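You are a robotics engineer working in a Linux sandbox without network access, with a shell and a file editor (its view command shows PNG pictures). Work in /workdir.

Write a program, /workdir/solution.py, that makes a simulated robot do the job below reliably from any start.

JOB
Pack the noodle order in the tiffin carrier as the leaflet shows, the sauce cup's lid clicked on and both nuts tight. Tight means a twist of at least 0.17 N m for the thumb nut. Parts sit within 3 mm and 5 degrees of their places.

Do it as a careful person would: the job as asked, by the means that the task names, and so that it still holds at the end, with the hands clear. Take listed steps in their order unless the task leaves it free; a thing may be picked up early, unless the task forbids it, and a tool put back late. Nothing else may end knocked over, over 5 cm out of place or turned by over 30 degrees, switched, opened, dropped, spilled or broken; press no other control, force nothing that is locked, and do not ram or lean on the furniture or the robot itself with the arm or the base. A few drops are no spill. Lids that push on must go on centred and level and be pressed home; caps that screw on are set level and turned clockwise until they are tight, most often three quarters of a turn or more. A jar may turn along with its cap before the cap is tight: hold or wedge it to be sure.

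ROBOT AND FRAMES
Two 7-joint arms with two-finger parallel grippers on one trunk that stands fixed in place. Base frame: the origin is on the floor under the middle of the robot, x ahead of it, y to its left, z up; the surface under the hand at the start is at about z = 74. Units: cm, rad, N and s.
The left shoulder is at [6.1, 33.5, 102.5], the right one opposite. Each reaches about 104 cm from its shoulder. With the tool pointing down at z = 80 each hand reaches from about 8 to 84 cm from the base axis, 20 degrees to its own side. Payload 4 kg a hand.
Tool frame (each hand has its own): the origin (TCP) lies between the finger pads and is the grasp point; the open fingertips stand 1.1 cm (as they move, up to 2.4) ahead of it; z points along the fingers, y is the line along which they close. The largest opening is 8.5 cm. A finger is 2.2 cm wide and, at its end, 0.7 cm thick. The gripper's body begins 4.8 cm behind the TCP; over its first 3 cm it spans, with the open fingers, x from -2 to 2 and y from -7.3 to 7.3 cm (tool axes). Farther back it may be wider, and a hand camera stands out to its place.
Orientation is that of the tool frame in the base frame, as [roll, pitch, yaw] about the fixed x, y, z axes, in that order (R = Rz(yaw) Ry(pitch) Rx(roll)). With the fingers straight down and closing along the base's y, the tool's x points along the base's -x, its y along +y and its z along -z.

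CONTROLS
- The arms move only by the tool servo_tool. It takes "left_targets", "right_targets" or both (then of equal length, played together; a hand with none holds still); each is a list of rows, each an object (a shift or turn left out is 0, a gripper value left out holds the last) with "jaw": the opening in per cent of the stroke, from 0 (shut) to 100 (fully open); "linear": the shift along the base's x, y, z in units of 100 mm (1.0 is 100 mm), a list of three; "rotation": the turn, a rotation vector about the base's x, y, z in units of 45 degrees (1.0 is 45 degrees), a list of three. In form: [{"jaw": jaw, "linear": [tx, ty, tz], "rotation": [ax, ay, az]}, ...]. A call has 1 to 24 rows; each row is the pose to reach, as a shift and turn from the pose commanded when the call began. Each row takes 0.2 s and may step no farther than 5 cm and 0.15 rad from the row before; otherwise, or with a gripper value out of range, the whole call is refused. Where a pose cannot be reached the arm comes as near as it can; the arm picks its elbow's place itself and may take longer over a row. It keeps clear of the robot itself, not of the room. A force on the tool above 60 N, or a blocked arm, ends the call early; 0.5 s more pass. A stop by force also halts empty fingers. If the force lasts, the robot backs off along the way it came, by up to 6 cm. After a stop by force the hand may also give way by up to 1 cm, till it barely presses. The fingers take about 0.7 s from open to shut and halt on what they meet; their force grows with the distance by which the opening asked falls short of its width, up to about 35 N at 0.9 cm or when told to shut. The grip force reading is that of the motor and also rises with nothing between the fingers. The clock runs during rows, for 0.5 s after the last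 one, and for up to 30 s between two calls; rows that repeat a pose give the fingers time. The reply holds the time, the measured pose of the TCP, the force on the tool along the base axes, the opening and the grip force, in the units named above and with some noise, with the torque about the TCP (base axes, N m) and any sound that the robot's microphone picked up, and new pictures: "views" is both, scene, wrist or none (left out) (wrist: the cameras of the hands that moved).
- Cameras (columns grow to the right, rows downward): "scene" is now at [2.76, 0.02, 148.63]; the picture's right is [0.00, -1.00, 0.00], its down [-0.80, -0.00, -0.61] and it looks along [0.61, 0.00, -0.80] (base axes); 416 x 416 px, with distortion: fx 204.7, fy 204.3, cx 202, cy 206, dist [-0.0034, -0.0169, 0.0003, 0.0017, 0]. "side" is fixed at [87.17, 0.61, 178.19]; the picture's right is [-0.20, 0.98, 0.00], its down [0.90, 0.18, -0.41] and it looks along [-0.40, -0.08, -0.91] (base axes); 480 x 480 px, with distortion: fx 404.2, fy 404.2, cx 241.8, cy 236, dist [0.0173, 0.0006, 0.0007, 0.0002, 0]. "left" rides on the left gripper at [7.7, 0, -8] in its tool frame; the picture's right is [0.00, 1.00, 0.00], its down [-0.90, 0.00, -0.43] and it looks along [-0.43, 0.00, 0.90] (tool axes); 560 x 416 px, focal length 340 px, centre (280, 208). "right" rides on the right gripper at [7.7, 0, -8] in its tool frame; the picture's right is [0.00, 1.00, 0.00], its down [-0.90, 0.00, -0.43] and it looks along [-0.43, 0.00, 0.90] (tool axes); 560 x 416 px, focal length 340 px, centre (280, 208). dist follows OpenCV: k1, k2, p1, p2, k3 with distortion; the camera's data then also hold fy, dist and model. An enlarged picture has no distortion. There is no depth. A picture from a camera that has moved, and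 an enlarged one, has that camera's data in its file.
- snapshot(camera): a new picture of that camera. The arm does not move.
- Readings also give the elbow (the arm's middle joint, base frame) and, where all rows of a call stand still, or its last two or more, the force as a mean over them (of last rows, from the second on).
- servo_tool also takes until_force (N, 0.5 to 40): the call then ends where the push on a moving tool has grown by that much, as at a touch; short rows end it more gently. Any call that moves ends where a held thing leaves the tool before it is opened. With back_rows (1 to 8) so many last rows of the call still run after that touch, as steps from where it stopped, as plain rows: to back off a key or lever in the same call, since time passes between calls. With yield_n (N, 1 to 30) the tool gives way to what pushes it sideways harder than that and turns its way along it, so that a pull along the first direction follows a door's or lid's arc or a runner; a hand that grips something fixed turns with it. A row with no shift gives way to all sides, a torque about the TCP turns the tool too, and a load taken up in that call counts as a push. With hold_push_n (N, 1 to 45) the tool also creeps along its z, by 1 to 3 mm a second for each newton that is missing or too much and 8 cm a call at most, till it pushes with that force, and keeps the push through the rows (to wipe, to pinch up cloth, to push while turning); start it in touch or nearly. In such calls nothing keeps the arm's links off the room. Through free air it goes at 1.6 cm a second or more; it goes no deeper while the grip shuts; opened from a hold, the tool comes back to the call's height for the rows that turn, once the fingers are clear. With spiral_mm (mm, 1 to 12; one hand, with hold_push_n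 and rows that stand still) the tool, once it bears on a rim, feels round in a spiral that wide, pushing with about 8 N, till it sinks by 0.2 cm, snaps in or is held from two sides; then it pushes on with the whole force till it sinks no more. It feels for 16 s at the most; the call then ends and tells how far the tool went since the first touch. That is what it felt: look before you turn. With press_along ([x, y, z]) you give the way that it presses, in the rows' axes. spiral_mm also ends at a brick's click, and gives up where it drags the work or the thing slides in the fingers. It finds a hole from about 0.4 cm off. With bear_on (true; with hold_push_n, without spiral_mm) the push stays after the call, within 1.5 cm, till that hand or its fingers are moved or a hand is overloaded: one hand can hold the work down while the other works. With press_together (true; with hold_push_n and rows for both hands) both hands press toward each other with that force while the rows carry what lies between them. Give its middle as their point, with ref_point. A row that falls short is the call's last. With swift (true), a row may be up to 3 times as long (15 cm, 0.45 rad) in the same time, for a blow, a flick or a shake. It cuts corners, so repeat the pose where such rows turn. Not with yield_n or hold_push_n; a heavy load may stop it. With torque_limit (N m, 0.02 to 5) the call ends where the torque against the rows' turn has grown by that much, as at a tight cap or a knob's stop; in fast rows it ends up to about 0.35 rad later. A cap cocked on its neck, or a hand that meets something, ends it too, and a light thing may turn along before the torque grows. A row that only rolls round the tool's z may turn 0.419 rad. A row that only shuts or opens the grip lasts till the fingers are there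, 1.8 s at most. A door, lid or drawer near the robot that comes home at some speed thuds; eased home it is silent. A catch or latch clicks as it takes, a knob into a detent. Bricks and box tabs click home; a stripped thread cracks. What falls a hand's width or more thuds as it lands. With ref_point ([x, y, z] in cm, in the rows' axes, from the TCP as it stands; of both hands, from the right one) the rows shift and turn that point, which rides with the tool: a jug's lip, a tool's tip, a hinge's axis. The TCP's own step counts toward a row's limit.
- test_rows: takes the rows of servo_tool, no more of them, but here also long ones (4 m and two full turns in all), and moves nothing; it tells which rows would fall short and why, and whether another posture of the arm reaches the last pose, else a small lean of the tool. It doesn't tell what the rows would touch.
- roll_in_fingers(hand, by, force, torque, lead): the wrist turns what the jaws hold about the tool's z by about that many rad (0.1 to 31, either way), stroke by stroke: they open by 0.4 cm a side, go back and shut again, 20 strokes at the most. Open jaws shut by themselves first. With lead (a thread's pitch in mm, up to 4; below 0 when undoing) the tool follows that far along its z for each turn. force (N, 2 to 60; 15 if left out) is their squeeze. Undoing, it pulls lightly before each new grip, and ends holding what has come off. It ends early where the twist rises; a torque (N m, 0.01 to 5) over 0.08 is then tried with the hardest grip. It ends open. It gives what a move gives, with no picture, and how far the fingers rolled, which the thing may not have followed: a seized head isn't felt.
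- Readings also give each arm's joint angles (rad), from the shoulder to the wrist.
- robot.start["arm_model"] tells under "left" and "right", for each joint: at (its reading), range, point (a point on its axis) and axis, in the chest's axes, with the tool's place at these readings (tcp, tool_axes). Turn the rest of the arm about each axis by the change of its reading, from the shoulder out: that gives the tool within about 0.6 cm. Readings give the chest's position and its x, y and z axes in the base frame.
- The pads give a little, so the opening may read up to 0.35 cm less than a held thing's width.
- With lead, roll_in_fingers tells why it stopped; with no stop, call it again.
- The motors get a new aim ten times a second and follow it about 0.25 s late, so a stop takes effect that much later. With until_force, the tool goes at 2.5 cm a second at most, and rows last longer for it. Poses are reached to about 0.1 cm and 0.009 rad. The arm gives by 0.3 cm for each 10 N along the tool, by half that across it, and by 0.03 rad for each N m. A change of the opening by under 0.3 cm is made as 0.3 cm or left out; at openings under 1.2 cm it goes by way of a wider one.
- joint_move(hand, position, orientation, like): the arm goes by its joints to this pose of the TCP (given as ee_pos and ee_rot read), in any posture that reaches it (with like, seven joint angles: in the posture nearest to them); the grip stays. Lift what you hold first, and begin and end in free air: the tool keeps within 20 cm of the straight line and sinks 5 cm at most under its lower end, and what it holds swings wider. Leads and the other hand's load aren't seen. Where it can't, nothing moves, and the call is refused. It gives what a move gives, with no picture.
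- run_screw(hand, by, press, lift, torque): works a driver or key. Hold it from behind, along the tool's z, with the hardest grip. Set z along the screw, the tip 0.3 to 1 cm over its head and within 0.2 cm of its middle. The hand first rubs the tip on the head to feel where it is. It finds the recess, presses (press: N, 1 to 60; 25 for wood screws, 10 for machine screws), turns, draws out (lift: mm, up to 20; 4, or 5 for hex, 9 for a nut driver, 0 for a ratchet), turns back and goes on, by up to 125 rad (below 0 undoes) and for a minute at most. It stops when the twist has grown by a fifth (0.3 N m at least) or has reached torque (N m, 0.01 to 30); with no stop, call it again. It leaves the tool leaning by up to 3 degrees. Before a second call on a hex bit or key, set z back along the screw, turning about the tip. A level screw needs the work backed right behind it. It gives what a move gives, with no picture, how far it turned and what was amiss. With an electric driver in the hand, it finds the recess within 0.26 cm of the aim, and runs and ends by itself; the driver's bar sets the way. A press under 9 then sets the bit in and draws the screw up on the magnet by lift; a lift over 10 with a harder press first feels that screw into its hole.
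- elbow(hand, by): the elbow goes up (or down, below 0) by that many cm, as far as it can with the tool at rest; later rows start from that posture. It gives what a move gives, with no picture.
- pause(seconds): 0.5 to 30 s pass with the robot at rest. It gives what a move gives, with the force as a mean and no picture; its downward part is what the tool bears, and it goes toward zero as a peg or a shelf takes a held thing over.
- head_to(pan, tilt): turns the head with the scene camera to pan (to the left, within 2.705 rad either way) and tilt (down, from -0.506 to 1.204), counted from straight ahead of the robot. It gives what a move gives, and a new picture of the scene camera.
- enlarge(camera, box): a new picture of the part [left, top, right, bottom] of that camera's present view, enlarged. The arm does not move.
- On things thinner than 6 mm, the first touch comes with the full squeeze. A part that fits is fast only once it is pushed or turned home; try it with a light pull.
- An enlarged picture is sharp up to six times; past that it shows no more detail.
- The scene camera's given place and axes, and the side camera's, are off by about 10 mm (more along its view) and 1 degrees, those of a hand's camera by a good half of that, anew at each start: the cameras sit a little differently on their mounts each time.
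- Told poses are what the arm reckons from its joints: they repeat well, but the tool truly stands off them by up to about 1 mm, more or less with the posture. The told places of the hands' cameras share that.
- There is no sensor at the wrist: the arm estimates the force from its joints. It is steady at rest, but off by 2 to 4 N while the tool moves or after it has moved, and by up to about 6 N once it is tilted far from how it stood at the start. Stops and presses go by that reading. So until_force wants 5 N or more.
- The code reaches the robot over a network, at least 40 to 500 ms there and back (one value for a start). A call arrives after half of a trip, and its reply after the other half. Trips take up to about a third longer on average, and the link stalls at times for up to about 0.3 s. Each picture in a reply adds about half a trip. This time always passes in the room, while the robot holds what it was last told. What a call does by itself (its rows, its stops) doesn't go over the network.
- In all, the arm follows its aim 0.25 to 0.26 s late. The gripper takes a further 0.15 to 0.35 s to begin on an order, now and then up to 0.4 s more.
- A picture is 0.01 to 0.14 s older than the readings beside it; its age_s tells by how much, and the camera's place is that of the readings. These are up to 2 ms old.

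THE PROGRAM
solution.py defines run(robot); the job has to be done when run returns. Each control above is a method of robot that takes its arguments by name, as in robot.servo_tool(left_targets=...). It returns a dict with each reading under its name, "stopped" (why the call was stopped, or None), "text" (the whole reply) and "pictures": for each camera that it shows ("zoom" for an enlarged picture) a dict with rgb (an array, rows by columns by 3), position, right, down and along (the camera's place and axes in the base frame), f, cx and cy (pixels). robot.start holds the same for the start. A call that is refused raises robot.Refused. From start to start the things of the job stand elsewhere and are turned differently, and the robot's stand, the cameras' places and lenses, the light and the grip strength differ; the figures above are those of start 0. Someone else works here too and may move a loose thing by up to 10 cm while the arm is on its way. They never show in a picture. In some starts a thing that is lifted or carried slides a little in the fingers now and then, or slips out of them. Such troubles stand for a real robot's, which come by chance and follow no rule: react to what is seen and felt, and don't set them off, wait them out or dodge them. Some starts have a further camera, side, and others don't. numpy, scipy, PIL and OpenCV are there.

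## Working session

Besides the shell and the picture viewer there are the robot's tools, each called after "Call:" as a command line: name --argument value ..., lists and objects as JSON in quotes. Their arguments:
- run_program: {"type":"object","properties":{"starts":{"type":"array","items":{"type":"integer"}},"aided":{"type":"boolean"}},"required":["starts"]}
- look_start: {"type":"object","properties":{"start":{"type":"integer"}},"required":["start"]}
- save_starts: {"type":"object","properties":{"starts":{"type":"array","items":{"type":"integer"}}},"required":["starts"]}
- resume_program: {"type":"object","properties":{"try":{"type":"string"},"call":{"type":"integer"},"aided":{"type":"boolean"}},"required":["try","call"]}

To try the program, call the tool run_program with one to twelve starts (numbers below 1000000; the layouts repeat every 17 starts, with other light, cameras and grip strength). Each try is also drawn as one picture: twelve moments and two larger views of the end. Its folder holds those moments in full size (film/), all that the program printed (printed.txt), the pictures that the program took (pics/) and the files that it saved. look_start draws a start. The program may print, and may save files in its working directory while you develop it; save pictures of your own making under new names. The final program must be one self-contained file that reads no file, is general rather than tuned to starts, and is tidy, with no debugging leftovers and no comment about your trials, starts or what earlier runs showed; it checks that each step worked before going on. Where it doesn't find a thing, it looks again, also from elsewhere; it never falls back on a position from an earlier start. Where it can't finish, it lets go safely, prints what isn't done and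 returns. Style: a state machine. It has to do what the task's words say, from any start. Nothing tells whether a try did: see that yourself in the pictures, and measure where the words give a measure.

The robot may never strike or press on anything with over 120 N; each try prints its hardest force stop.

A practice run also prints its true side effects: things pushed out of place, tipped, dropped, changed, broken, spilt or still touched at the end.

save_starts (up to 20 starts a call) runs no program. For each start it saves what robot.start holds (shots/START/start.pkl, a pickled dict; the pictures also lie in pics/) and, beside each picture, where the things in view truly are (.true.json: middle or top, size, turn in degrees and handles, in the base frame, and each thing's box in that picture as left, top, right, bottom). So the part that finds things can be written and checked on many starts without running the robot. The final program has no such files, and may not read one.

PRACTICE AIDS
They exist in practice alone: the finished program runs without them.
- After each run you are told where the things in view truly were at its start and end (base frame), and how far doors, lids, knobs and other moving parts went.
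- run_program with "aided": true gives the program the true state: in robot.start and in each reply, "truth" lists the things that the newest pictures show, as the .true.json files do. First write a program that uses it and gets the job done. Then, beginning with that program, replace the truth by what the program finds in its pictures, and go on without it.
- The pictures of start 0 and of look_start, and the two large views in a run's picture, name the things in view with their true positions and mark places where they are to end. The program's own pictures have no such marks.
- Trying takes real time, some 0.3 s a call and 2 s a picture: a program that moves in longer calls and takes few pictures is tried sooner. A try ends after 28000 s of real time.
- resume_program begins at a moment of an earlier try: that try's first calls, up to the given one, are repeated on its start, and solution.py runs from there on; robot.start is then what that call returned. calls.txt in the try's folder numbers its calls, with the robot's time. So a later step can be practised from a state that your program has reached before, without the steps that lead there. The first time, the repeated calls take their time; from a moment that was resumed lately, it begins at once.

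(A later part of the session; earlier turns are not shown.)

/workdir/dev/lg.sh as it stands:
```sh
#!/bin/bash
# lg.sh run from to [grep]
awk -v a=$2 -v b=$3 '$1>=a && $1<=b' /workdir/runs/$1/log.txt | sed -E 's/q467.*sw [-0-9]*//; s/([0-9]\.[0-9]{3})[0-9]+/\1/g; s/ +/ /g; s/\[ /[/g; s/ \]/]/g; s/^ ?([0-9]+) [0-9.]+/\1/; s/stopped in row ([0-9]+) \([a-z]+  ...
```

```bash
cd /workdir; L=1 dev/lg.sh 031_start48 786 910 | sed -E 's/ lean \[[^]]*\]//; s/ yaw [-0-9.]+ tilt [0-9.]+>//; s/\] \[[-0-9. ]*\]$/]/' | grep -v "TRUTH thumb nut \[\(63\.[0-9], -1\|62\)" | cut -c1-110 | awk 'NR<150'
```

```text
786 candidate frame <61.23 -7.74 74.00 0.48 
786 candidate frame <62.31 5.81 74.00 0.22 
786 candidate frame <70.14 4.50 74.00 0.15 
786 candidate frame <56.41 -5.75 74.00 0.13 clash
786 candidate frame <56.66 -8.00 74.00 0.11 clash
786 == TIGHTEN second nut
787 r [59.59 -14.38 97.15] yaw -103.5 F [-0.1 0.2 1.] Tz 0.00 op 8.52 0.1 
788 match 0.56 <61.24 -7.61 74.00 moved [0.02 0.12 0.]
788 match 0.55 <61.24 -7.61 74.00 moved [0.02 0.13 -0.]
788 TRUTH tiffin frame [61.3, -7.7, 83.6] -104.0 0 [74.0, 93.3]
790 r [59.76 -14.17 97.1] yaw -148.9 F [0.7 -0.5 0.9] Tz 0.10 op 3.24 0.0 
791 match 0.68 <59.67 -14.26 92.01 moved [-0.08 -0.02 -0.03]
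791 match 0.74 <59.67 -14.27 91.98 moved [-0.08 -0.02 -0.05]
791 TRUTH thumb nut [59.7, -14.3, 92.6] 112.0 0 [91.9, 93.3]
792 l [62.84 -0.48 97.96] yaw -102.7 F [0.7 -2.1 1.4] Tz 0.18 op 3.31 0.0 
793 l [62.88 -0.45 94.97] yaw -102.7 F [-1. -2.7 2.3] Tz 0.00 op 3.31 0.1 
794 r [59.67 -14.35 94.77] yaw -148.9 F [0.7 -0.2 0.1] Tz 0.12 op 3.24 0.0 
796 r [59.64 -14.19 94.87] yaw -57.2 F [0.7 0.9 -0.3] Tz 0.15 op 3.24 0.0 
797 match 0.79 <59.66 -14.31 91.92 moved [-0.01 -0.04 -0.08]
797 TRUTH thumb nut [59.7, -14.3, 92.6] 112.0 0 [91.9, 93.3]
798 r [59.65 -14.28 94.9] yaw -57.6 F [-0.06 1.44 0.44] Tz 0.05 op 2.37 23.8 
799 r [59.63 -14.26 94.89] yaw -75.4 F [0.4 -0.3 -0.1] Tz -0.08 op 2.31 24.2 S5 TQ
800 r [59.62 -14.27 94.89] yaw -78.6 F [0.4 -0.2 0.8] Tz 0.15 op 2.27 24.2 S3 TQ
801 r [59.61 -14.27 94.89] yaw -80.4 F [-0.3 0.5 0.5] Tz -0.04 op 2.27 23.8 S2 TQ
802 r [59.6 -14.27 94.89] yaw -84.0 F [0.3 0.7 0.7] Tz -0.05 op 2.27 23.6 S3 TQ
803 r [59.6 -14.27 94.88] yaw -90.1 F [1. 0.2 -0.1] Tz 0.04 op 2.31 23.9 S3 TQ
804 r [59.56 -14.26 94.87] yaw -106.4 F [0.1 -0.7 1.3] Tz 0.00 op 2.37 23.4 S6 TQ
805 r [59.54 -14.26 94.88] yaw -109.1 F [-0.1 0.8 0.2] Tz -0.07 op 2.37 24.0 S3 TQ
806 r [59.51 -14.25 94.88] yaw -140.3 F [1. 0.2 0.6] Tz -0.03 op 2.27 23.5 S9 TQ
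807 r [59.47 -14.23 94.87] yaw -142.1 F [0.7 1.2 2.8] Tz -0.08 op 2.31 24.3 S2 TQ
808 r [59.48 -14.23 94.88] yaw -142.2 F [0.88 1.12 0.85] Tz -0.08 op 3.31 0.1 
810 r [59.69 -14.32 94.85] yaw -57.2 F [0.8 0.5 -0.2] Tz -0.06 op 3.31 0.1 
811 match 0.85 <59.44 -14.25 91.94 moved [-0.22 0.05 0.01]
811 TRUTH thumb nut [59.5, -14.2, 92.6] 83.0 0 [91.9, 93.3]
812 r [59.46 -14.25 94.83] yaw -57.8 F [1.5 -0.7 1.57] Tz -0.22 op 2.31 23.6 
813 r [59.42 -14.24 94.83] yaw -75.7 F [-0.2 -0.5 2.1] Tz 0.24 op 2.31 23.5 S6 TQ
814 r [59.41 -14.24 94.8] yaw -147.8 F [-0.1 -0.6 0.5] Tz -0.15 op 2.31 24.2 
815 r [59.4 -14.24 94.81] yaw -147.9 F [0.4 -0.12 1.17] Tz -0.10 op 3.35 0.0 
817 r [59.49 -14.27 94.88] yaw -57.5 F [0.9 1.1 0.7] Tz -0.12 op 3.35 0.0 
818 match 0.88 <59.39 -14.24 91.93 moved [-0.05 0.01 -0.]
818 TRUTH thumb nut [59.4, -14.2, 92.6] 70.0 0 [91.9, 93.3]
819 r [59.39 -14.2 94.79] yaw -57.5 F [0.93 0.47 0.38] Tz -0.13 op 2.41 23.6 
820 r [59.4 -14.22 94.79] yaw -60.7 F [0.5 0.6 1.8] Tz -0.11 op 2.41 23.8 S3 TQ
821 r [59.4 -14.19 94.78] yaw -80.3 F [0.4 0.4 0.8] Tz 0.04 op 2.31 24.1 S7 TQ
822 r [59.41 -14.15 94.76] yaw -148.1 F [0.5 -0.4 -0.2] Tz 0.12 op 2.41 23.6 
823 r [59.41 -14.15 94.76] yaw -148.2 F [0.68 -0.23 -0.27] Tz 0.09 op 3.31 0.0 
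825 r [59.34 -14.28 94.88] yaw -57.2 F [0.1 -1. 0.4] Tz -0.08 op 3.31 0.0 
826 match 0.85 <59.37 -14.18 91.95 moved [-0.02 0.06 0.02]
826 TRUTH thumb nut [59.4, -14.2, 92.6] 57.0 0 [91.9, 93.3]
827 r [59.4 -14.21 94.82] yaw -57.2 F [-0.19 -0.68 0.76] Tz 0.01 op 2.37 23.9 
828 r [59.38 -14.21 94.81] yaw -65.2 F [0.3 0.8 0.6] Tz 0.10 op 2.37 24.2 S3 TQ
829 r [59.37 -14.22 94.81] yaw -67.4 F [-0.2 -0.1 0.] Tz -0.09 op 2.37 23.8 S2 TQ
830 r [59.36 -14.22 94.8] yaw -96.1 F [-0.2 -0.9 -0.1] Tz -0.19 op 2.27 24.0 S9 TQ
831 r [59.36 -14.21 94.8] yaw -101.1 F [-0.4 0.4 0.1] Tz 0.02 op 2.31 23.9 S3 TQ
832 r [59.36 -14.19 94.79] yaw -135.8 F [0.9 0.5 -0.3] Tz 0.06 op 2.31 23.6 S10 TQ
833 r [59.37 -14.19 94.79] yaw -138.0 F [0. 1.3 -0.5] Tz -0.01 op 2.31 23.8 S3 TQ
834 r [59.38 -14.18 94.78] yaw -139.1 F [1.1 0. 0.8] Tz 0.12 op 2.37 23.8 S2 TQ
835 r [59.38 -14.18 94.78] yaw -143.3 F [-0.6 0.4 -0.1] Tz 0.20 op 2.37 23.0 S2 TQ
836 r [59.39 -14.18 94.78] yaw -143.2 F [-0.17 -0.44 0.1] Tz 0.00 op 3.28 0.1 
838 r [59.4 -14.18 94.84] yaw -57.4 F [0.7 -0.7 0.5] Tz -0.17 op 3.28 0.0 
839 match 0.79 <59.39 -14.16 91.94 moved [0.03 0.02 -0.01]
839 TRUTH thumb nut [59.4, -14.2, 92.6] 48.0 0 [91.9, 93.3]
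840 r [59.39 -14.13 94.88] yaw -57.2 F [0.56 -0.33 0.28] Tz -0.30 op 2.31 23.7 
841 r [59.37 -14.13 94.88] yaw -61.2 F [0.3 -0.4 -0.2] Tz -0.07 op 2.27 23.4 S3 TQ
842 r [59.36 -14.11 94.87] yaw -62.7 F [0.7 0.6 0.1] Tz -0.03 op 2.31 23.8 S3 TQ
843 r [59.36 -14.11 94.87] yaw -63.5 F [-0.5 -0.5 0.8] Tz -0.05 op 2.31 23.5 S2 TQ
844 r [59.35 -14.1 94.87] yaw -64.5 F [-0.1 1.2 1.2] Tz 0.11 op 2.31 23.8 S2 TQ
845 r [59.35 -14.1 94.88] yaw -64.4 F [0.38 0.77 1.38] Tz 0.06 op 3.31 0.1 
846 r [59.37 -14.1 97.38] yaw -64.4 F [0.5 -0.3 0.6] Tz 0.05 op 3.31 0.0 
847 l [62.97 -0.53 97.51] yaw -102.7 F [0.4 -1.3 0.8] Tz -0.10 op 3.31 0.1 
848 l [40.02 41.99 105.98] yaw -102.8 F [0.9 -1.4 2.4] Tz 0.22 op 3.31 0.0 
848 TRUTH thumb nut [59.4, -14.2, 92.6] 48.0 0 [91.9, 93.3]
848 TRUTH tiffin frame [61.4, -7.6, 83.6] -107.0 0 [74.0, 93.3]
848 == TIGHTEN first nut
849 r [40.01 -42.08 106.02] yaw -64.5 F [0.4 0. -0.6] Tz -0.03 op 3.31 0.0 
850 l [51.84 19.57 101.35] yaw 163.7 F [-0.2 1.3 0.6] Tz 0.07 op 8.52 0.1 
851 l [62.74 -0.91 97.03] yaw 77.4 F [0.8 0.7 0.1] Tz 0.04 op 8.52 0.0 
852 match 0.71 <61.30 -7.66 74.00 moved [0.06 -0.05 0.]
852 match 0.72 <61.30 -7.66 74.00 moved [0.06 -0.05 0.]
852 TRUTH tiffin frame [61.4, -7.6, 83.6] -107.0 0 [74.0, 93.3]
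854 l [63.33 -1.19 97.16] yaw 31.3 F [1.9 0.5 1.6] Tz -0.01 op 3.31 0.0 
855 match 0.78 <63.40 -1.11 92.12 moved [0.07 0.06 -0.05]
855 TRUTH thumb nut [59.4, -14.2, 92.6] 48.0 0 [91.9, 93.3]
856 r [49.89 -27.85 101.89] yaw -179.3 F [-0.3 -1.1 1.1] Tz 0.06 op 3.31 0.0 
857 r [59.1 -14.69 97.92] yaw 72.6 F [0.2 -1.2 0.7] Tz 0.04 op 3.31 0.1 
858 r [59.09 -14.68 95.01] yaw 72.6 F [1.3 -0.6 0.7] Tz 0.26 op 3.31 0.1 
859 l [63.35 -1.1 94.84] yaw 31.4 F [1.4 -0.3 0.4] Tz 0.22 op 3.31 0.1 
861 l [63.45 -1.12 94.86] yaw 123.0 F [1.3 -0.9 -0.6] Tz 0.06 op 3.31 0.1 
862 match 0.74 <63.38 -1.12 92.15 moved [-0.02 -0.01 0.03]
862 match 0.75 <63.38 -1.12 92.16 moved [-0.02 -0.01 0.03]
862 TRUTH thumb nut [59.4, -14.2, 92.6] 48.0 0 [91.9, 93.3]
863 l [63.36 -1.06 94.86] yaw 123.0 F [1.94 -1.43 0.65] Tz 0.19 op 2.31 23.6 
864 l [63.43 -1.09 94.82] yaw 33.8 F [0.1 -1.2 0.7] Tz 0.16 op 2.31 24.3 
865 l [63.43 -1.09 94.81] yaw 33.8 F [-0.31 -0.92 0.76] Tz 0.14 op 3.31 0.1 
867 l [63.3 -1.13 94.87] yaw 123.2 F [0.5 0.7 0.2] Tz 0.22 op 3.31 0.0 
868 match 0.77 <63.37 -1.12 92.15 moved [-0.01 -0. -0.]
868 TRUTH thumb nut [59.4, -14.2, 92.6] 48.0 0 [91.9, 93.3]
869 l [63.4 -1.15 94.85] yaw 123.1 F [0.95 -1.65 1.26] Tz 0.25 op 2.41 22.8 
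870 l [63.35 -1.12 94.83] yaw 33.7 F [1.3 -0.4 1.6] Tz 0.12 op 2.41 22.1 
871 l [63.35 -1.12 94.83] yaw 33.7 F [1.62 -0.13 1.1] Tz 0.16 op 3.28 0.1 
873 l [63.44 -1.1 94.83] yaw 122.9 F [0.4 -0.2 0.3] Tz 0.04 op 3.28 0.0 
874 match 0.80 <63.40 -1.07 92.08 moved [0.03 0.05 -0.07]
874 TRUTH thumb nut [59.4, -14.1, 92.6] 49.0 0 [91.9, 93.3]
875 l [63.4 -1.12 94.86] yaw 123.3 F [1.88 0.02 1.65] Tz -0.03 op 2.31 23.8 
876 l [63.4 -1.08 94.88] yaw 109.6 F [0.1 0.2 0.8] Tz -0.01 op 2.31 23.8 S4 TQ
877 l [63.41 -1.08 94.86] yaw 35.7 F [1.1 0.1 2.1] Tz 0.04 op 2.27 24.0 S18 TQ
878 l [63.41 -1.08 94.87] yaw 35.7 F [0.91 0.61 2.08] Tz 0.05 op 3.31 0.0 
880 l [63.37 -1.11 94.87] yaw 123.2 F [1.8 -0.5 0.7] Tz 0.11 op 3.31 0.2 
881 match 0.78 <63.40 -1.08 92.10 moved [-0.01 -0.01 0.02]
881 TRUTH thumb nut [59.4, -14.1, 92.6] 52.0 0 [91.9, 93.3]
882 l [63.38 -1.03 94.85] yaw 123.1 F [-0.26 0.46 0.22] Tz -0.12 op 2.41 22.1 
883 l [63.39 -1.03 94.85] yaw 119.4 F [1.9 -0.2 -0.5] Tz 0.11 op 2.41 22.8 S3 TQ
884 l [63.43 -1.03 94.84] yaw 65.6 F [1.5 -1.9 0.4] Tz -0.07 op 2.27 20.5 S15 TQ
885 l [63.45 -1.03 94.85] yaw 64.3 F [1.4 -0.1 -0.4] Tz 0.05 op 2.27 20.6 S2 TQ
886 l [63.48 -1. 94.85] yaw 58.7 F [1.1 0.4 0.5] Tz 0.02 op 2.37 21.8 S3 TQ
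887 l [63.49 -0.98 94.84] yaw 57.1 F [4. -0.9 -0.3] Tz 0.07 op 2.37 22.2 S2 TQ
888 l [63.5 -0.98 94.84] yaw 55.0 F [2.2 1.1 -0.9] Tz 0.06 op 2.37 21.9 S3 TQ
889 l [63.49 -1.03 94.82] yaw 34.5 F [-0.4 0.5 1.] Tz 0.00 op 2.31 21.3 
890 l [63.49 -1.04 94.83] yaw 34.5 F [-0.55 0.79 1.31] Tz -0.04 op 3.24 0.1 
892 l [63.44 -0.98 94.85] yaw 123.4 F [2. 1.5 1.5] Tz 0.10 op 3.24 0.0 
893 match 0.68 <63.43 -1.08 92.09 moved [0.03 0. -0.01]
893 match 0.66 <63.43 -1.09 92.09 moved [0.03 -0. -0.01]
893 TRUTH thumb nut [59.4, -14.1, 92.6] 53.0 0 [91.9, 93.3]
894 l [63.42 -1.09 94.84] yaw 122.8 F [1.23 0.59 0.49] Tz 0.20 op 2.41 23.4 
895 l [63.42 -1.11 94.84] yaw 95.5 F [0.7 1.8 2.] Tz 0.01 op 2.31 23.5 S8 TQ
896 l [63.42 -1.11 94.84] yaw 95.1 F [0.5 0.6 0.3] Tz -0.09 op 2.31 23.8 S2 TQ
897 l [63.42 -1.1 94.84] yaw 94.6 F [1.7 0. 0.2] Tz 0.18 op 2.31 24.2 S2 TQ
898 l [63.43 -1.07 94.84] yaw 62.0 F [1.6 -0.2 -0.6] Tz -0.01 op 2.27 23.8 S9 TQ
899 l [63.45 -1.05 94.83] yaw 61.2 F [0.3 0.9 1.8] Tz -0.10 op 2.27 24.0 S2 TQ
900 l [63.44 -1.06 94.83] yaw 60.2 F [1.7 0.3 0.3] Tz 0.19 op 2.31 24.0 S2 TQ
901 l [63.45 -1.04 94.83] yaw 59.5 F [0.2 -0.8 2.1] Tz 0.13 op 2.31 23.8 S2 TQ
902 l [63.44 -1.05 94.82] yaw 59.5 F [-0.6 -0.54 1.86] Tz 0.06 op 3.31 0.1 
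903 l [63.37 -1.1 97.34] yaw 59.5 F [0.5 2.2 0.8] Tz 0.03 op 3.31 0.0 
904 r [59.09 -14.65 97.51] yaw 72.6 F [2.3 -1. -0.5] Tz -0.02 op 3.31 0.1 
905 r [39.96 -42.01 106.02] yaw 72.5 F [0.1 0.7 0.6] Tz -0.09 op 3.31 0.1 
905 TRUTH thumb nut [59.4, -14.1, 92.6] 54.0 0 [91.9, 93.3]
905 TRUTH tiffin frame [61.4, -7.6, 83.6] -107.0 0 [74.0, 93.3]
905 == FINISH
906 l [63.4 -1.08 97.3] yaw 59.5 F [1.34 0.18 -0.91] Tz -0.04 op 4.24 0.1 
907 l [39.96 42.04 106.02] yaw 59.4 F [0.5 -0.5 -0.6] Tz -0.08 op 4.24 0.0 
```

```bash
cd /workdir; ls; ls dev dev/src; wc -l dev/src/*.py
```

```text
dev
pics
runs
shots
solution.py
start0
dev:
G.pkl
G2.pkl
G_cam.pkl
G_ee.pkl
G_eepos.pkl
a1.py
base.py
build.py
c1.py
c2.py
c3.py
c4.py
c5.py
col.py
d1.py
data.py
dims.py
food.pkl
g1.py
g2.py
g3.py
g4.py
g5.py
grip1.py
kin.py
lab.py
lay.py
lay2.py
layouts.pkl
leaf.py
lg.sh
m1.py
mont.py
mounts.pkl
mounts2.pkl
mounts3.pkl
names.py
off.py
p1.py
p2.py
py
src
src_028
src_030
src_old
sub.py
t_cal.py
t_data.py
t_mech.py
t_n2.py
t_nut.py
t_q.py
t_x.py
tab.py
tl.py
v1.py
vw.py

dev/src:
05_debug.py
10_math.py
15_hull.py
20_arm.py
25_outline.py
30_view.py
35_mount.py
40_parts.py
50_find.py
55_scene.py
60_plan.py
70_job.py
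    30 dev/src/05_debug.py
   120 dev/src/10_math.py
    77 dev/src/15_hull.py
   228 dev/src/20_arm.py
    69 dev/src/25_outline.py
   211 dev/src/30_view.py
    64 dev/src/35_mount.py
   194 dev/src/40_parts.py
    76 dev/src/50_find.py
   103 dev/src/55_scene.py
   261 dev/src/60_plan.py
   684 dev/src/70_job.py
  2117 total
```

```bash
cd /workdir/dev/src; cat 70_job.py
```

```text
# ---------------------------------------------------------------- the job

class State(enum.Enum):
    START = 'start'
    SURVEY = 'survey'
    CHOOSE = 'choose'
    FIND = 'find'
    CALIBRATE = 'calibrate'
    PLAN = 'plan_step'
    SIGHT = 'sight'
    TAKE = 'take'
    SET_DOWN = 'set_down'
    THREAD = 'thread'
    SET_IN = 'set_in'
    SET_ON = 'set_on'
    PRESS = 'press'
    CHECK = 'check'
    CORRECT = 'correct'
    TIGHTEN = 'tighten'
    RECOVER = 'recover'
    FINISH = 'finish'
    END = 'end'


class Lost(Setback):
    """A part is not where it was last seen."""

    def __init__(self, part):
        super().__init__('the %s is not where it was' % part.name)
        self.part = part


class Step:
    """A part goes on in some way, centred on its base or on the rod of one side, to lie at the height of its seat."""

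    def __init__(self, text, part, way, base, seat, side=0, drop=0.0):
        self.text, self.part, self.way, self.base = text, part, way, base
        self.seat, self.side, self.drop = TABLE + seat, side, drop
        self.done, self.rounds = False, 0
        self.looks = 0           # how often the part may yet be looked for in its place
        self.failures = []       # the arms and poses with which this step has gone wrong
        self.flaw = None         # what is amiss with it and can't be helped


def leaflet_steps(scene):
    frame, (green, yellow, red) = scene.frame, scene.tins
    first, second, third = BASE_TOP + TIN_PITCH * np.arange(3)
    return [Step('stand the frame within reach', frame, State.SET_DOWN, frame, 0),
            Step('green tin on the rods', green, State.THREAD, frame, first),
            Step('skewer in the green tin', scene.skewer, State.SET_IN, green, first + TIN_FLOOR, drop=0.52),
            Step('yellow tin on the rods', yellow, State.THREAD, frame, second),
            Step('noodle nest in the yellow tin', scene.nest, State.SET_IN, yellow, second + TIN_FLOOR),
            Step('red tin on the rods', red, State.THREAD, frame, third),
            Step('sauce cup in the red tin', scene.cup, State.SET_IN, red, third + TIN_FLOOR),
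            Step('cup lid on the cup', scene.cap, State.SET_IN, scene.cup, third + TIN_FLOOR + 2.2),
            Step('cup lid clicked on', scene.cap, State.PRESS, red, third + TIN_FLOOR + 2.1),
            Step('tiffin lid on the red tin', scene.lid, State.SET_IN, red, LID_SEAT),
            Step('handle on the rods', scene.handle, State.THREAD, frame, HANDLE_SEAT),
            Step('nut on the left rod', scene.nuts[0], State.SET_ON, frame, NUT_START, 1),
            Step('nut on the right rod', scene.nuts[1], State.SET_ON, frame, NUT_START, -1),
            Step('left nut run down', scene.nuts[0], State.TIGHTEN, frame, NUT_SEAT + 0.15, 1),
            Step('right nut tight', scene.nuts[1], State.TIGHTEN, frame, NUT_SEAT, -1),
            Step('left nut tight', scene.nuts[0], State.TIGHTEN, frame, NUT_SEAT, 1)]


HIGH = TABLE + 32        # the height of the TCP at which the hands clear everything on the table
SURVEY = {'left': ((40, 38, -45), (63, 38, -35), (58, 14, -40), (38, 14, -55)),
          'right': ((40, -46, 45), (65, -46, 30), (62, -22, 45), (38, -22, 55))}
DITHER = [vec(0, 0, 0)] * 2 + [0.14 * heading(angle) for angle in np.radians((90, 270, 0, 180))]
TIGHT = 0.25             # the torque, in N m, that a nut has to stand
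NUT_GRIP = NUT_SEAT + 0.4        # the height of the fingertips on a nut
SWING = 0.8              # how far the fingers turn to either side on a nut, clear of the handle's grip
ROUNDS = 12              # how often a step is begun before it is given up


def over_nut(place, tips, yaw=0.0):
    """The pose of a hand upright over a nut, with its fingertips so high above the table."""
    return tool_pose(vec(*place[:2], TABLE + tips + tips_ahead(HOLDS[NUT].width)), yaw)


class Job:
    """The state machine. Each state is a method that gives the next state."""

    def __init__(self, robot):
        self.arms = [Arm(robot, 'left'), Arm(robot, 'right')]
        self.scene = Scene()
        self.steps = leaflet_steps(self.scene)
        self.step = self.plan = None
        self.held = None         # the pose of the planned part in the tool's axes, while it is in the hand
        self.lost = []           # the parts that have to be looked for
        self.misses = []
        self.survey_views = []

    def run(self):
        state, setbacks, bumps = State.START, 0, 0
        while state is not State.END:
            _TAG[0] = state.name + ' ' + (self.step.part.name if self.step else '')  #D
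            dbg('==', _TAG[0])  #D
            try:
                state = getattr(self, state.value)()
                if state is State.CHOOSE:
                    setbacks = 0
            except Setback as setback:
                print('%s: %s' % (state.name, setback))
                dbg('SETBACK', setback)  #D
                self.note(setback)
                setbacks, bumps = setbacks + 1, bumps + isinstance(setback, Bump)
                state = State.RECOVER if setbacks < 5 and bumps < 4 else State.FINISH

    def note(self, setback):
        """Keeps in mind what has to be done otherwise after this setback."""
        plan = self.plan
        if plan and plan.part is self.step.part:
            self.step.failures += [(plan.arm, pose @ plan.grip.pose) for pose in (plan.start, plan.target)]
        if isinstance(setback, Lost):
            self.lose(setback.part)
        if isinstance(setback, Bump):
            self.lose(*(part for part in self.scene.parts if not part.packed))

    def lose(self, *parts):
        self.lost += [part for part in parts if part not in self.lost]

    # ---- getting about

    def other(self, arm):
        return self.arms[1 - self.arms.index(arm)]

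    def travel(self, arm, goal, jaw=None, floor=ENTRY):
        load = self.plan.part if self.held is not None and arm is self.plan.arm else None
        body = Body(max(arm.opening, jaw or 0), load and load.shape, self.held)
        arm.follow(route(arm, goal, body, self.scene.points(load), floor), jaw)
        arm.raise_elbow()

    def park(self, arm, floor=ENTRY):
        spot = tool_pose((40, arm.sign * 42, HIGH), -arm.sign * rad(45))
        if norm(arm.pose.p - spot.p) > 3:
            kept = tool_pose(spot.p, yaw_and_lean(arm.pose)[0])
            handy = arm.margin(kept) > 3 and abs(arm.wound_yaw(kept) - arm.yaw_now()) < 1
            self.travel(arm, kept if handy else spot, floor=floor)
        arm.untangle()

    def go(self, arm, goal, jaw=None, floor=ENTRY):
        """Takes an arm to the goal, the other one out of its way."""
        self.park(self.other(arm))
        self.travel(arm, goal, jaw, floor)

    def clear_hands(self):
        """Opens both hands a little, and only then takes them away."""
        for arm in self.arms:
            if arm.opening < STROKE - 1 and arm.pose.p[2] < HIGH - 1:
                arm.grip(max(arm.opening + 0.9, HOLDS[self.step.part.shape].narrow if self.step else 0))
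        for arm in self.arms:
            self.park(arm)

    def circle(self, arm, target, distances):
        """Takes the camera to one viewpoint after another, each on a new side of the target."""
        sides = []

        def merit(option):
            pose, awkwardness = option
            return 3 * min([abs(wrap(pose.yaw - yaw)) for yaw in sides] + [1.2]) - awkwardness
        for distance in distances:
            options = viewpoints(arm, target, distance, self.scene.points())
            if options:
                self.go(arm, max(options, key=merit)[0], STROKE)
                sides.append(arm.pose.yaw)
                yield

    def place(self):
        """Where the present step's part belongs."""
        step, frame = self.step, self.scene.frame.pose
        middle = frame((self.scene.rod(step.side) * ROD_X, 0, 0)) if step.side else step.base.pose.p
        return upright(middle, frame.yaw).at_height(step.seat)

    def aim(self):
        """The planned pose of the part at its place, as that was last seen."""
        place, planned = self.place(), self.plan.target
        yaw = planned.yaw if self.plan.part.shape.round else planned.yaw + wrap(place.yaw - planned.yaw, math.pi)
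        return upright(place.p, yaw)

    def load(self):
        return self.plan.arm.pose @ self.held

    # ---- looking

    def match(self, shape, pose, slack, *views, frame=None):
        """Finds a thing of this shape near the pose in close views, or gives None."""
        jobs = [(shape.outline, view.blended(shape.blend) if shape.blend else view) for view in views]
        best, least = None, 0.45
        middle = NEST_TOP / 2 * UP
        if shape is NEST and slack[2]:       # it may lie aslant, but only its middle counts
            slack, frame = vec(*slack[:3], 0.15, 0.15, 0), Pose(pose(middle), (frame or pose).R)
        for leeway in (vec(*slack), 3 * vec(*slack)):
            blurs = np.geomspace(max(0.15, 0.4 * leeway[0]), 0.08, 5)
            found = search(jobs, pose, leeway, blurs, frame or pose)[0]
            found, share = fit(jobs, found, leeway, (0.15, 0.1, 0.06, 0.04), frame or found)
            dbg('   match %.2f' % share, found, 'moved', found.p - pose.p, np.degrees(rotvec_of(found.R @ pose.R.T)))  #D
            if share > least:
                best, least = found, share + 0.1
            if least > 0.85:
                break
        return pose.moved(best(middle) - pose(middle)) if best and shape is NEST else best

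    def sight_carrier(self, arm):
        scene = self.scene
        pose = self.match(scene.carrier_shape(), scene.frame.pose, (0.4, 0.4, 0, 0, 0, 0.04), arm.snapshot())
        _truth(scene.frame, scene.frame.pose.up(9))  #D
        if pose is None:
            raise Lost(scene.frame)
        scene.move_carrier(pose)

    def sight_tips(self, arm, sides):
        frame = self.scene.frame.pose
        free = min(1.5, ROD_TOP + TABLE - self.step.seat - 0.1 if self.step.side else 1.5)
        jobs = [(partial(tip_outline, side=s, length=free),
                 arm.zoom(frame([(s * ROD_X, 0, ROD_TOP), (s * ROD_X, 0, ROD_TOP - 2)]), 25)) for s in sides]
        pose, share = fit(jobs, frame, (0.2, 0.2, 0, 0, 0, 0.02 * (len(sides) - 1)), (0.2, 0.15, 0.1, 0.05, 0.03))
        dbg('   tips %.2f' % share, pose, 'moved', pose.p - frame.p, '%.2f' % math.degrees(wrap(pose.yaw - frame.yaw)))  #D
        if share < 0.4:
            raise Lost(self.scene.frame)
        self.scene.move_carrier(pose)

    def sight_nut(self, arm, tips, yaw):
        """Measures the nut before and after the open hand swings about it to this yaw."""
        nut = self.step.part
        first = arm.zoom(nut.points(), 30)
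        arm.follow(arm.path([over_nut(nut.pose.p, tips, yaw)]), HOLDS[NUT].narrow)
        pose = self.match(NUT, nut.pose, (0.15, 0.15, 0.06, 0, 0, 0), first, arm.zoom(nut.points(), 30))
        _truth(nut)  #D
        if pose is None:
            raise Lost(self.scene.frame)
        nut.pose = pose

    def look_down(self, aside=0.0):
        """Holds the open hand over the place as it will hold the part there."""
        arm = self.plan.arm
        pose = self.aim().at_height(ENTRY) @ self.plan.grip.pose
        self.go(arm, max((pose.moved(s * aside * pose.R[:, 1]) for s in SIDES), key=arm.margin), STROKE)

    def inspect_load(self):
        """Looks how the part lies in the hand."""
        plan, before = self.plan, self.load()
        arm, axis = plan.arm, before.R[:, 2]
        along = unit(np.cross(arm.pose.R[:, 1], axis))
        hinge = Pose(before((0, 0, plan.grip.pose.p[2] - 1.6)), np.c_[along, np.cross(axis, along), axis])
        view = arm.zoom(before(plan.part.shape.skin), 35)
        pose = self.match(plan.part.shape, before, plan.hold.play, view, frame=hinge)
        _truth(plan.part, before)  #D
        if pose is None:
            raise Setback('the %s does not lie in the hand as it should' % plan.part.name)
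        ray, shift = unit(before.p - view.camera.p), pose.p - before.p
        if plan.part.shape is NEST or norm(np.cross(ray, shift)) < 0.1 and norm(shift) < 0.35:
            pose = pose.moved(-ray * (ray @ shift))          # one view tells little of the distance
        self.held = arm.pose.inv() @ pose

    def watch_carrier(self):
        """Makes sure, with the part in hand, that the carrier is still where it was sighted."""
        scene, plan = self.scene, self.plan
        view = plan.arm.snapshot().cover(plan.part.shape.hull, self.load())
        jobs = [(scene.carrier_shape().outline, view)]
        if sum(len(trace.points) for trace in traces_of(jobs, scene.frame.pose, 0.1)) > 20:
            pose, share = fit(jobs, scene.frame.pose, (0.2, 0.2, 0, 0, 0, 0.01), (0.25, 0.15, 0.08, 0.05))
            dbg('   guard %.2f' % share, pose.p - scene.frame.pose.p, sum(len(trace.points) for trace in traces_of(jobs, pose, 0.1)))  #D
            if share < 0.25 or norm(pose.p - scene.frame.pose.p) > 0.45:
                raise Lost(scene.frame)

    # ---- handling

    def bring_over(self):
        """Carries the part over its place. Gives the pose in which it is to be let go."""
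        plan, aim = self.plan, self.aim().up(self.step.drop)
        self.go(plan.arm, aim.at_height(ENTRY) @ self.held.inv())
        self.inspect_load()
        self.watch_carrier()
        if self.step.drop:
            aim = aim.up(max(0.0, (aim @ plan.grip.pose).p[2] - (aim @ self.held.inv()).p[2]))
        tool = aim @ self.held.inv()
        askew = norm(rotvec_of(self.held.R @ plan.grip.pose.R))
        dbg('   aim', aim, 'askew %.3f gap %.2f' % (askew, Body(plan.hold.narrow).gap(tool, self.scene.points(plan.part))))  #D
        if askew > 0.25 or Body(plan.hold.narrow).gap(tool, self.scene.points(plan.part)) < 0:
            raise Setback('the %s has slid too far in the fingers' % plan.part.name)
        return aim

    def lower_load(self, aim, height, level=0.0, force=6):
        """Lowers the part to the height, its middle at this level over the aim's. Gives the height that it reaches."""
        arm = self.plan.arm
        arm.lower(arm.pose.p + aim.at_height(height)(level * UP) - self.load()(level * UP), force)
        dbg('   load at', self.load(), 'wanted %.2f' % height)  #D
        return self.load().p[2]

    def unpack(self, part):
        """Notes that all the steps of this part have to be done again."""
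        part.packed = False
        for step in self.steps:
            step.done = step.done and step.part is not part

    def let_go(self, pose):
        """Opens the hand round a part that rests at this pose, and lifts it clear."""
        plan = self.plan
        plan.arm.grip(plan.hold.narrow)
        plan.part.pose, self.held = pose, None
        plan.arm.move(plan.arm.pose.up(hover_height(plan.part.shape, plan.grip, plan.hold.narrow)))

    def leave_in_place(self):
        self.step.part.packed, self.step.looks = True, 2
        self.let_go(self.aim())
        return State.CHECK
< truncated lines 310-382 >
...         if not tins:
                return State.FIND
            if arm.calibrated:
                continue
            tin = min(tins, key=lambda tin: norm(tin.pose.p - arm.shoulder))
            jobs = [(tin_outline, arm.zoom(tin.points(), 20)) for _ in self.circle(arm, tin.pose(5 * UP), (22, 30) * 2)]
            pose = search(jobs, tin.pose, (0.6, 0.6, 0, 0, 0, 0.07), (0.4, 0.3, 0.2))[0]
            mount, pose = refined_mount(arm.mount, arm.pad_jobs, jobs, pose)
            shares = [support(traces_of([job], pose, 0.05)) for job in jobs]
            dbg('   mount', mount.p - CAMERA.p, 1000 * rotvec_of(mount.R @ CAMERA.R.T), 'change', mount.p - arm.mount.p, 1000 * rotvec_of(mount.R @ arm.mount.R.T), np.array(shares), pose)  #D
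            _truth(tin)  #D
            if len(shares) < 2 or min(shares) < 0.45:
                raise Lost(tin)
            arm.mount, arm.calibrated, tin.pose = mount, True, pose
        for arm, view in self.survey_views:
            view.mount = arm.mount
        scene.refine([view for _, view in self.survey_views])
        self.survey_views = []
        return State.CHOOSE

    def plan_step(self):
        step, scene = self.step, self.scene
        if step.part is scene.frame:
            stations = Stations(self.arms, scene)
            step.done = stations.suits()
            if step.done:
                return State.CHOOSE
            self.plan = stations.plan(step.failures)
        else:
            on_table = step.part.pose.p[2] < TABLE + 1.2
            planner = Planner(self.arms, scene, step.part, step.failures)
            self.plan = planner.pack(self.place().up(step.drop), on_table)
        if self.plan is None:
            print('no way is free to carry the %s' % step.part.name)
            step.rounds += 2
            return State.SURVEY
        dbg('   plan', self.plan.arm.side, 'packs' * self.plan.packs, self.plan.start, '->', self.plan.target, 'lean %.0f' % math.degrees(math.pi - self.plan.grip.pose.tilt), self.plan.opening)  #D
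        step.part.pose = self.plan.start
        return State.SIGHT if self.plan.packs else State.TAKE

    def sight(self):
        """Measures the place with the same camera, and from the same side, that will see the part go there."""
        step, arm, scene = self.step, self.plan.arm, self.scene
        self.look_down(5.0 if step.part is scene.handle else 0.0)
        self.sight_carrier(arm)
        if step.base is scene.frame:
            self.sight_tips(arm, [scene.rod(step.side)] if step.side else SIDES)
        else:
            base = step.base
            pose = self.match(base.shape, base.pose, (0.3, 0.3, 0, 0, 0, 0.01), arm.zoom(base.points(), 20))
            _truth(base)  #D
            if pose is None:
                raise Lost(scene.frame)
            base.pose = pose
        return State.TAKE

    def take(self):
        plan = self.plan
        arm, part, hold = plan.arm, plan.part, plan.hold
        rise = hover_height(part.shape, plan.grip, plan.opening)

        def hover():
            return part.pose @ plan.grip.pose.up(rise)
        self.go(arm, hover(), plan.opening)
        view = arm.zoom(part.points(), 30)
        pose = self.match(part.shape, part.pose, part.shape.slack, view)
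        _truth(part)  #D
        if pose is None:
            if any(miss.shape is part.shape and norm(miss.pose.p - part.pose.p) < 1.5 for miss in self.misses):
                self.scene.phantoms.append(Part('', part.shape, part.pose))
            self.misses.append(Part('', part.shape, part.pose))
            raise Lost(part)
        if part.shape.blend:             # a food lies no lower than the table and no higher than the board
            ray = pose.p - view.camera.p
            pose = pose.moved(ray * (np.clip(pose.p[2], TABLE, TABLE + BOARD_TOP) - pose.p[2]) / ray[2])
        moved = np.linalg.norm(pose(part.shape.skin) - part.points(), axis=1).max()
        part.pose = plan.start = pose
        if moved > 1.2:
            return State.CHOOSE
        arm.move(hover())
        if arm.lower((pose @ plan.grip.pose).p, 8, pose.R[:, 2]) > 0.25:
            raise Lost(part)
        if not hold.close(arm):
            raise Lost(part)
        landing = (pose @ plan.grip.pose).inv()(arm.pose.p)
        self.held, part.packed = plan.grip.pose.inv().moved(-landing * vec(1, 0, 1)), False
        arm.move(arm.pose.up(2), step=1.0)
        if not hold.fits(arm):
            raise Setback('the %s has not come along' % part.name)
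        return self.step.way if plan.packs else State.SET_DOWN

    def set_down(self):
        plan = self.plan
        floor = TABLE + 8 if plan.part is self.scene.frame else ENTRY
        self.go(plan.arm, plan.target.up(2) @ self.held.inv(), floor=floor)
        if self.lower_load(plan.target, plan.target.p[2] - 0.3) > plan.target.p[2] + 1.2:
            print('the %s has come down on something' % plan.part.name)
            self.lose(plan.part)
        self.let_go(plan.target)
        if plan.part is self.scene.frame:
            self.lose(plan.part)
        return State.CHOOSE

    def thread(self):
        """Slips a part's two holes over the rods and lets it down to its seat."""
        plan, aim = self.plan, self.bring_over()
        level = EAR_TOP if plan.part.shape is TIN else BAR_TOP
        holes, flush = [(s * ROD_X, 0, level) for s in SIDES], TABLE + ROD_TOP - level

        def sink(pose, height):
            """Lowers the part. Gives how far it stays short of the height and how far it has slid in the fingers."""
            before = self.held(holes)
            self.lower_load(pose, height, level)
            self.inspect_load()
            dbg('   slid', np.linalg.norm(self.held(holes) - before, axis=1))  #D
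            return (self.load()(holes)[:, 2].max() - level - height,
                    np.linalg.norm(self.held(holes) - before, axis=1).max())
        for shift in DITHER:
            poise = aim.moved(shift).at_height(flush + 1.3)
            plan.arm.move(poise @ self.held.inv())
            self.inspect_load()
            if norm(rotvec_of(self.load().R @ poise.R.T)) > 0.01:
                plan.arm.move(poise @ self.held.inv())
            if max(sink(poise, flush - 0.4)) < 0.3:
                break
        else:
            raise Setback('the %s does not go onto the rods' % plan.part.name)
        above = min(flush - 0.4, aim.p[2] + 1.2)
        self.lower_load(aim.moved(shift / 2), above, level)
        for shift in DITHER:
            if sink(aim.moved(shift / 2), aim.p[2] - 0.15)[0] < 0.45:
                return self.leave_in_place()
            plan.arm.move(aim.at_height(above) @ self.held.inv(), step=0.4)
        raise Setback('the %s is stuck above its seat' % plan.part.name)

    def set_in(self):
        plan, aim = self.plan, self.bring_over()
        plan.arm.sounds.clear()
        plan.arm.move(*(aim.at_height(z) @ self.held.inv() for z in (ENTRY, aim.p[2] + 2.5)), step=3.0)
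        if self.lower_load(aim, aim.p[2] - (0 if self.step.drop else 0.15)) > aim.p[2] + 0.45:
            raise Setback('the %s does not go down to its seat' % plan.part.name)
        return self.leave_in_place()

    def press(self):
        """Pushes the cup's lid home with shut fingertips, harder each time, until it clicks."""
        arm, cap = self.plan.arm, self.scene.cap
        touch = cap.pose @ Grip((0, 0, CAP_TOP), 0).pose
        self.go(arm, touch.at_height(ENTRY + 2.4), 0)
        arm.move(touch.up(0.6), step=3.0)
        for force in (12, 16, 22, 28):
            arm.play([arm.pose.up(-depth) for depth in np.arange(1, 13) * 0.17], until_force=force)
            arm.move(touch.up(0.4))
            if any('snap' in sound or 'click' in sound for sound in arm.sounds):
                self.step.looks = 2
                return State.CHECK
        self.unpack(cap)
        raise Setback('the cup lid does not click')

    def set_on(self):
        """Sets a nut on its rod, down to where the thread begins."""
        aim, tip = self.bring_over(), TABLE + ROD_TOP
        for shift in DITHER[1:]:
            poise = aim.moved(shift).at_height(tip + 0.7)
            self.plan.arm.move(poise @ self.held.inv())
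            if self.lower_load(poise, aim.p[2] - 0.05) < tip - 0.25:
                return self.leave_in_place()
        raise Setback('the nut does not go onto its rod')

    def check(self):
        """Looks whether the part lies in its place."""
        step, arm = self.step, self.plan.arm
        part, base, loose = step.part, step.base, step.way in (State.SET_IN, State.PRESS)
        self.look_down(0.0 if step.looks == 2 else 3.0)
        step.looks -= 1
        if not loose:
            slack = (0.15, 0.15, 0.2, 0.005, 0.02, 0.01)
        else:
            slack = (0.6, 0.6, 0 if part.shape.blend else 0.05, 0, 0, 0 if part.shape.round else 0.1)
        points = self.aim()(part.shape.skin)
        view = arm.zoom(np.vstack([points, base.points()]) if base.shape is TIN else points, 25)
        pose = self.match(part.shape, self.aim(), slack, view)
        _truth(part, self.aim())  #D
        if pose is None:
            if not step.looks:
                self.unpack(part)
                self.lose(part)
            raise Lost(self.scene.frame)
        part.pose, part.packed, step.looks = pose, True, 0
        if base.shape is TIN:
            view.cover(part.shape.hull, pose)
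            base.pose = fit([(tin_outline, view)], base.pose, (0.1, 0.1, 0, 0, 0, 0.005), (0.15, 0.08, 0.04))[0]
        error = self.aim().inv() @ pose
        dbg('   ERROR', part.name, error, 'base', base.pose)  #D
        _truth(base, base.pose.up(5))  #D
        if part.shape is not NUT and (abs(error.p[2]) > 0.45 or error.tilt > 0.05):
            self.unpack(part)
            raise Setback('the %s does not lie flat on its seat' % part.name)
        off = loose * max(norm(error.p[:2]) / 0.3, abs(error.yaw) / rad(5))
        step.flaw = 'it lies off its place' if off > 1 else None
        if off > 0.55 and step.rounds < ROUNDS - 2:
            step.rounds += 2
            return State.CORRECT
        step.done = True
        return State.CHOOSE

    def correct(self):
        """Takes the part again where it lies in its tin, and shifts it to its place."""
        plan, step = self.plan, self.step
        arm, part, points, body = plan.arm, plan.part, self.scene.points(plan.part), Body(plan.hold.narrow)
        inwards = (self.aim().p - part.pose.p) * vec(1, 1, 0)
        options = []
        for spin in ALL_ROUND if part.shape.round else [0.0]:
            for inset in (0.0, 0.7):
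                grip = upright((0, 0, step.drop), spin) @ plan.grip.pose
                along = grip.R[:, 0] * np.sign(inwards @ part.pose.R @ grip.R[:, 0])
                tool, goal = (pose @ grip.moved(inset * along) for pose in (part.pose, self.aim()))
                room = min(body.gap(tool, points), body.gap(goal, points))
                if room > -0.1 and min(arm.margin(tool), arm.margin(tool.at_height(arm.pose.p[2]))) > 0.5:
                    options.append((min(room, 0.3) - 0.1 * abs(wrap(spin)) - 0.2 * inset, tool, goal))
        if not options:
            step.done = True
            return State.CHOOSE
        _, tool, goal = max(options, key=lambda option: option[0])
        self.go(arm, tool.at_height(arm.pose.p[2]), plan.hold.narrow)
        step.looks = 2
        arm.move(tool.up(3), step=3.0)
        if arm.lower(tool.p) < 0.25 and plan.hold.close(arm):
            arm.move(goal.up(0.3 * (not step.drop)), step=0.3)
            arm.lower(goal.p)
        return self.leave_in_place()

    def tighten(self):
        """Screws a nut down. The other hand's open fingers stand round the other nut, so that the carrier can't turn."""
        step, scene, nut = self.step, self.scene, self.step.part
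        turner, holder = self.arms[::step.side]
        hold, rod, place = HOLDS[NUT], scene.rod(step.side), self.place().p
        across = max((scene.frame.pose.yaw + flip for flip in EITHER_WAY),
                     key=lambda yaw: min(turner.margin(over_nut(place, 19, yaw + s * SWING)) for s in SIDES))
        self.go(turner, over_nut(place, 20.7, across), STROKE)
        self.sight_carrier(turner)
        nut.pose = self.place().at_height(nut.pose.p[2])
        self.sight_nut(turner, 20.7, across - SWING)
        fork = scene.frame.pose @ Grip((-rod * ROD_X, 0, NUT_GRIP), hold.narrow, math.pi * (rod < 0), -0.5).pose
        self.travel(holder, fork.up(3), hold.narrow)
        if holder.lower(fork.p) > 0.25 or turner.lower(over_nut(nut.pose.p, NUT_GRIP).p) > 0.25:
            raise Setback('the fingers do not get round the nuts')
        heights, last = [], step.seat == TABLE + NUT_SEAT
        while True:
            self.sight_nut(turner, NUT_GRIP, across + SWING)
            heights.append(nut.pose.p[2])
            stalled = len(heights) > 8 and heights[-9] - heights[-1] < 0.08
            if stalled or not last and heights[-1] < step.seat:
                break
            turner.grip(hold.width + 0.4, hold.width, 0, at=over_nut(nut.pose.p, NUT_GRIP, across + SWING))
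            if not hold.fits(turner):
                raise Setback('the fingers have missed the nut')
            firm = turner.twist(2 * SWING, TIGHT)
            turner.grip(hold.narrow)
            if firm:
                break
        for arm in (turner, holder):
            arm.move(arm.pose.up(2.5))
        self.park(holder)
        _truth(nut)  #D
        _truth(scene.frame, scene.frame.pose.up(9))  #D
        if heights[-1] > step.seat + 0.35:
            raise Setback('the nut does not go down to its seat')
        step.done = True
        return State.CHOOSE

    def recover(self):
        """Puts down what is in the hand, and clears the hands."""
        plan = self.plan
        for arm in self.arms:
            arm.call('pause', seconds=0.5)
        if self.held is not None:
            if plan.hold.fits(plan.arm):
                plan.target = plan.start
                return State.SET_DOWN
            plan.part.pose, self.held = upright(self.load().at_height(TABLE).p), None
            if plan.packs and norm((plan.part.pose.p - self.place().p)[:2]) < 4:
                self.step.looks = 1
            else:
                self.lose(plan.part)
        self.clear_hands()
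        return State.CHOOSE

    def finish(self):
        try:
            if self.held is not None:
                self.plan.arm.lower(self.plan.arm.pose.p - (self.load().p[2] - TABLE) * UP)
                self.held = None
            self.clear_hands()
        except Setback as setback:
            print('The hands may not be clear: %s' % setback)
        undone = [step.text + (' (%s)' % step.flaw if step.flaw else '') for step in self.steps
                  if step.flaw or not step.done]
        print('Not done: ' + '; '.join(undone) if undone else 'The order is packed and both nuts are tight.')
        return State.END


def run(robot):
    Job(robot).run()
```

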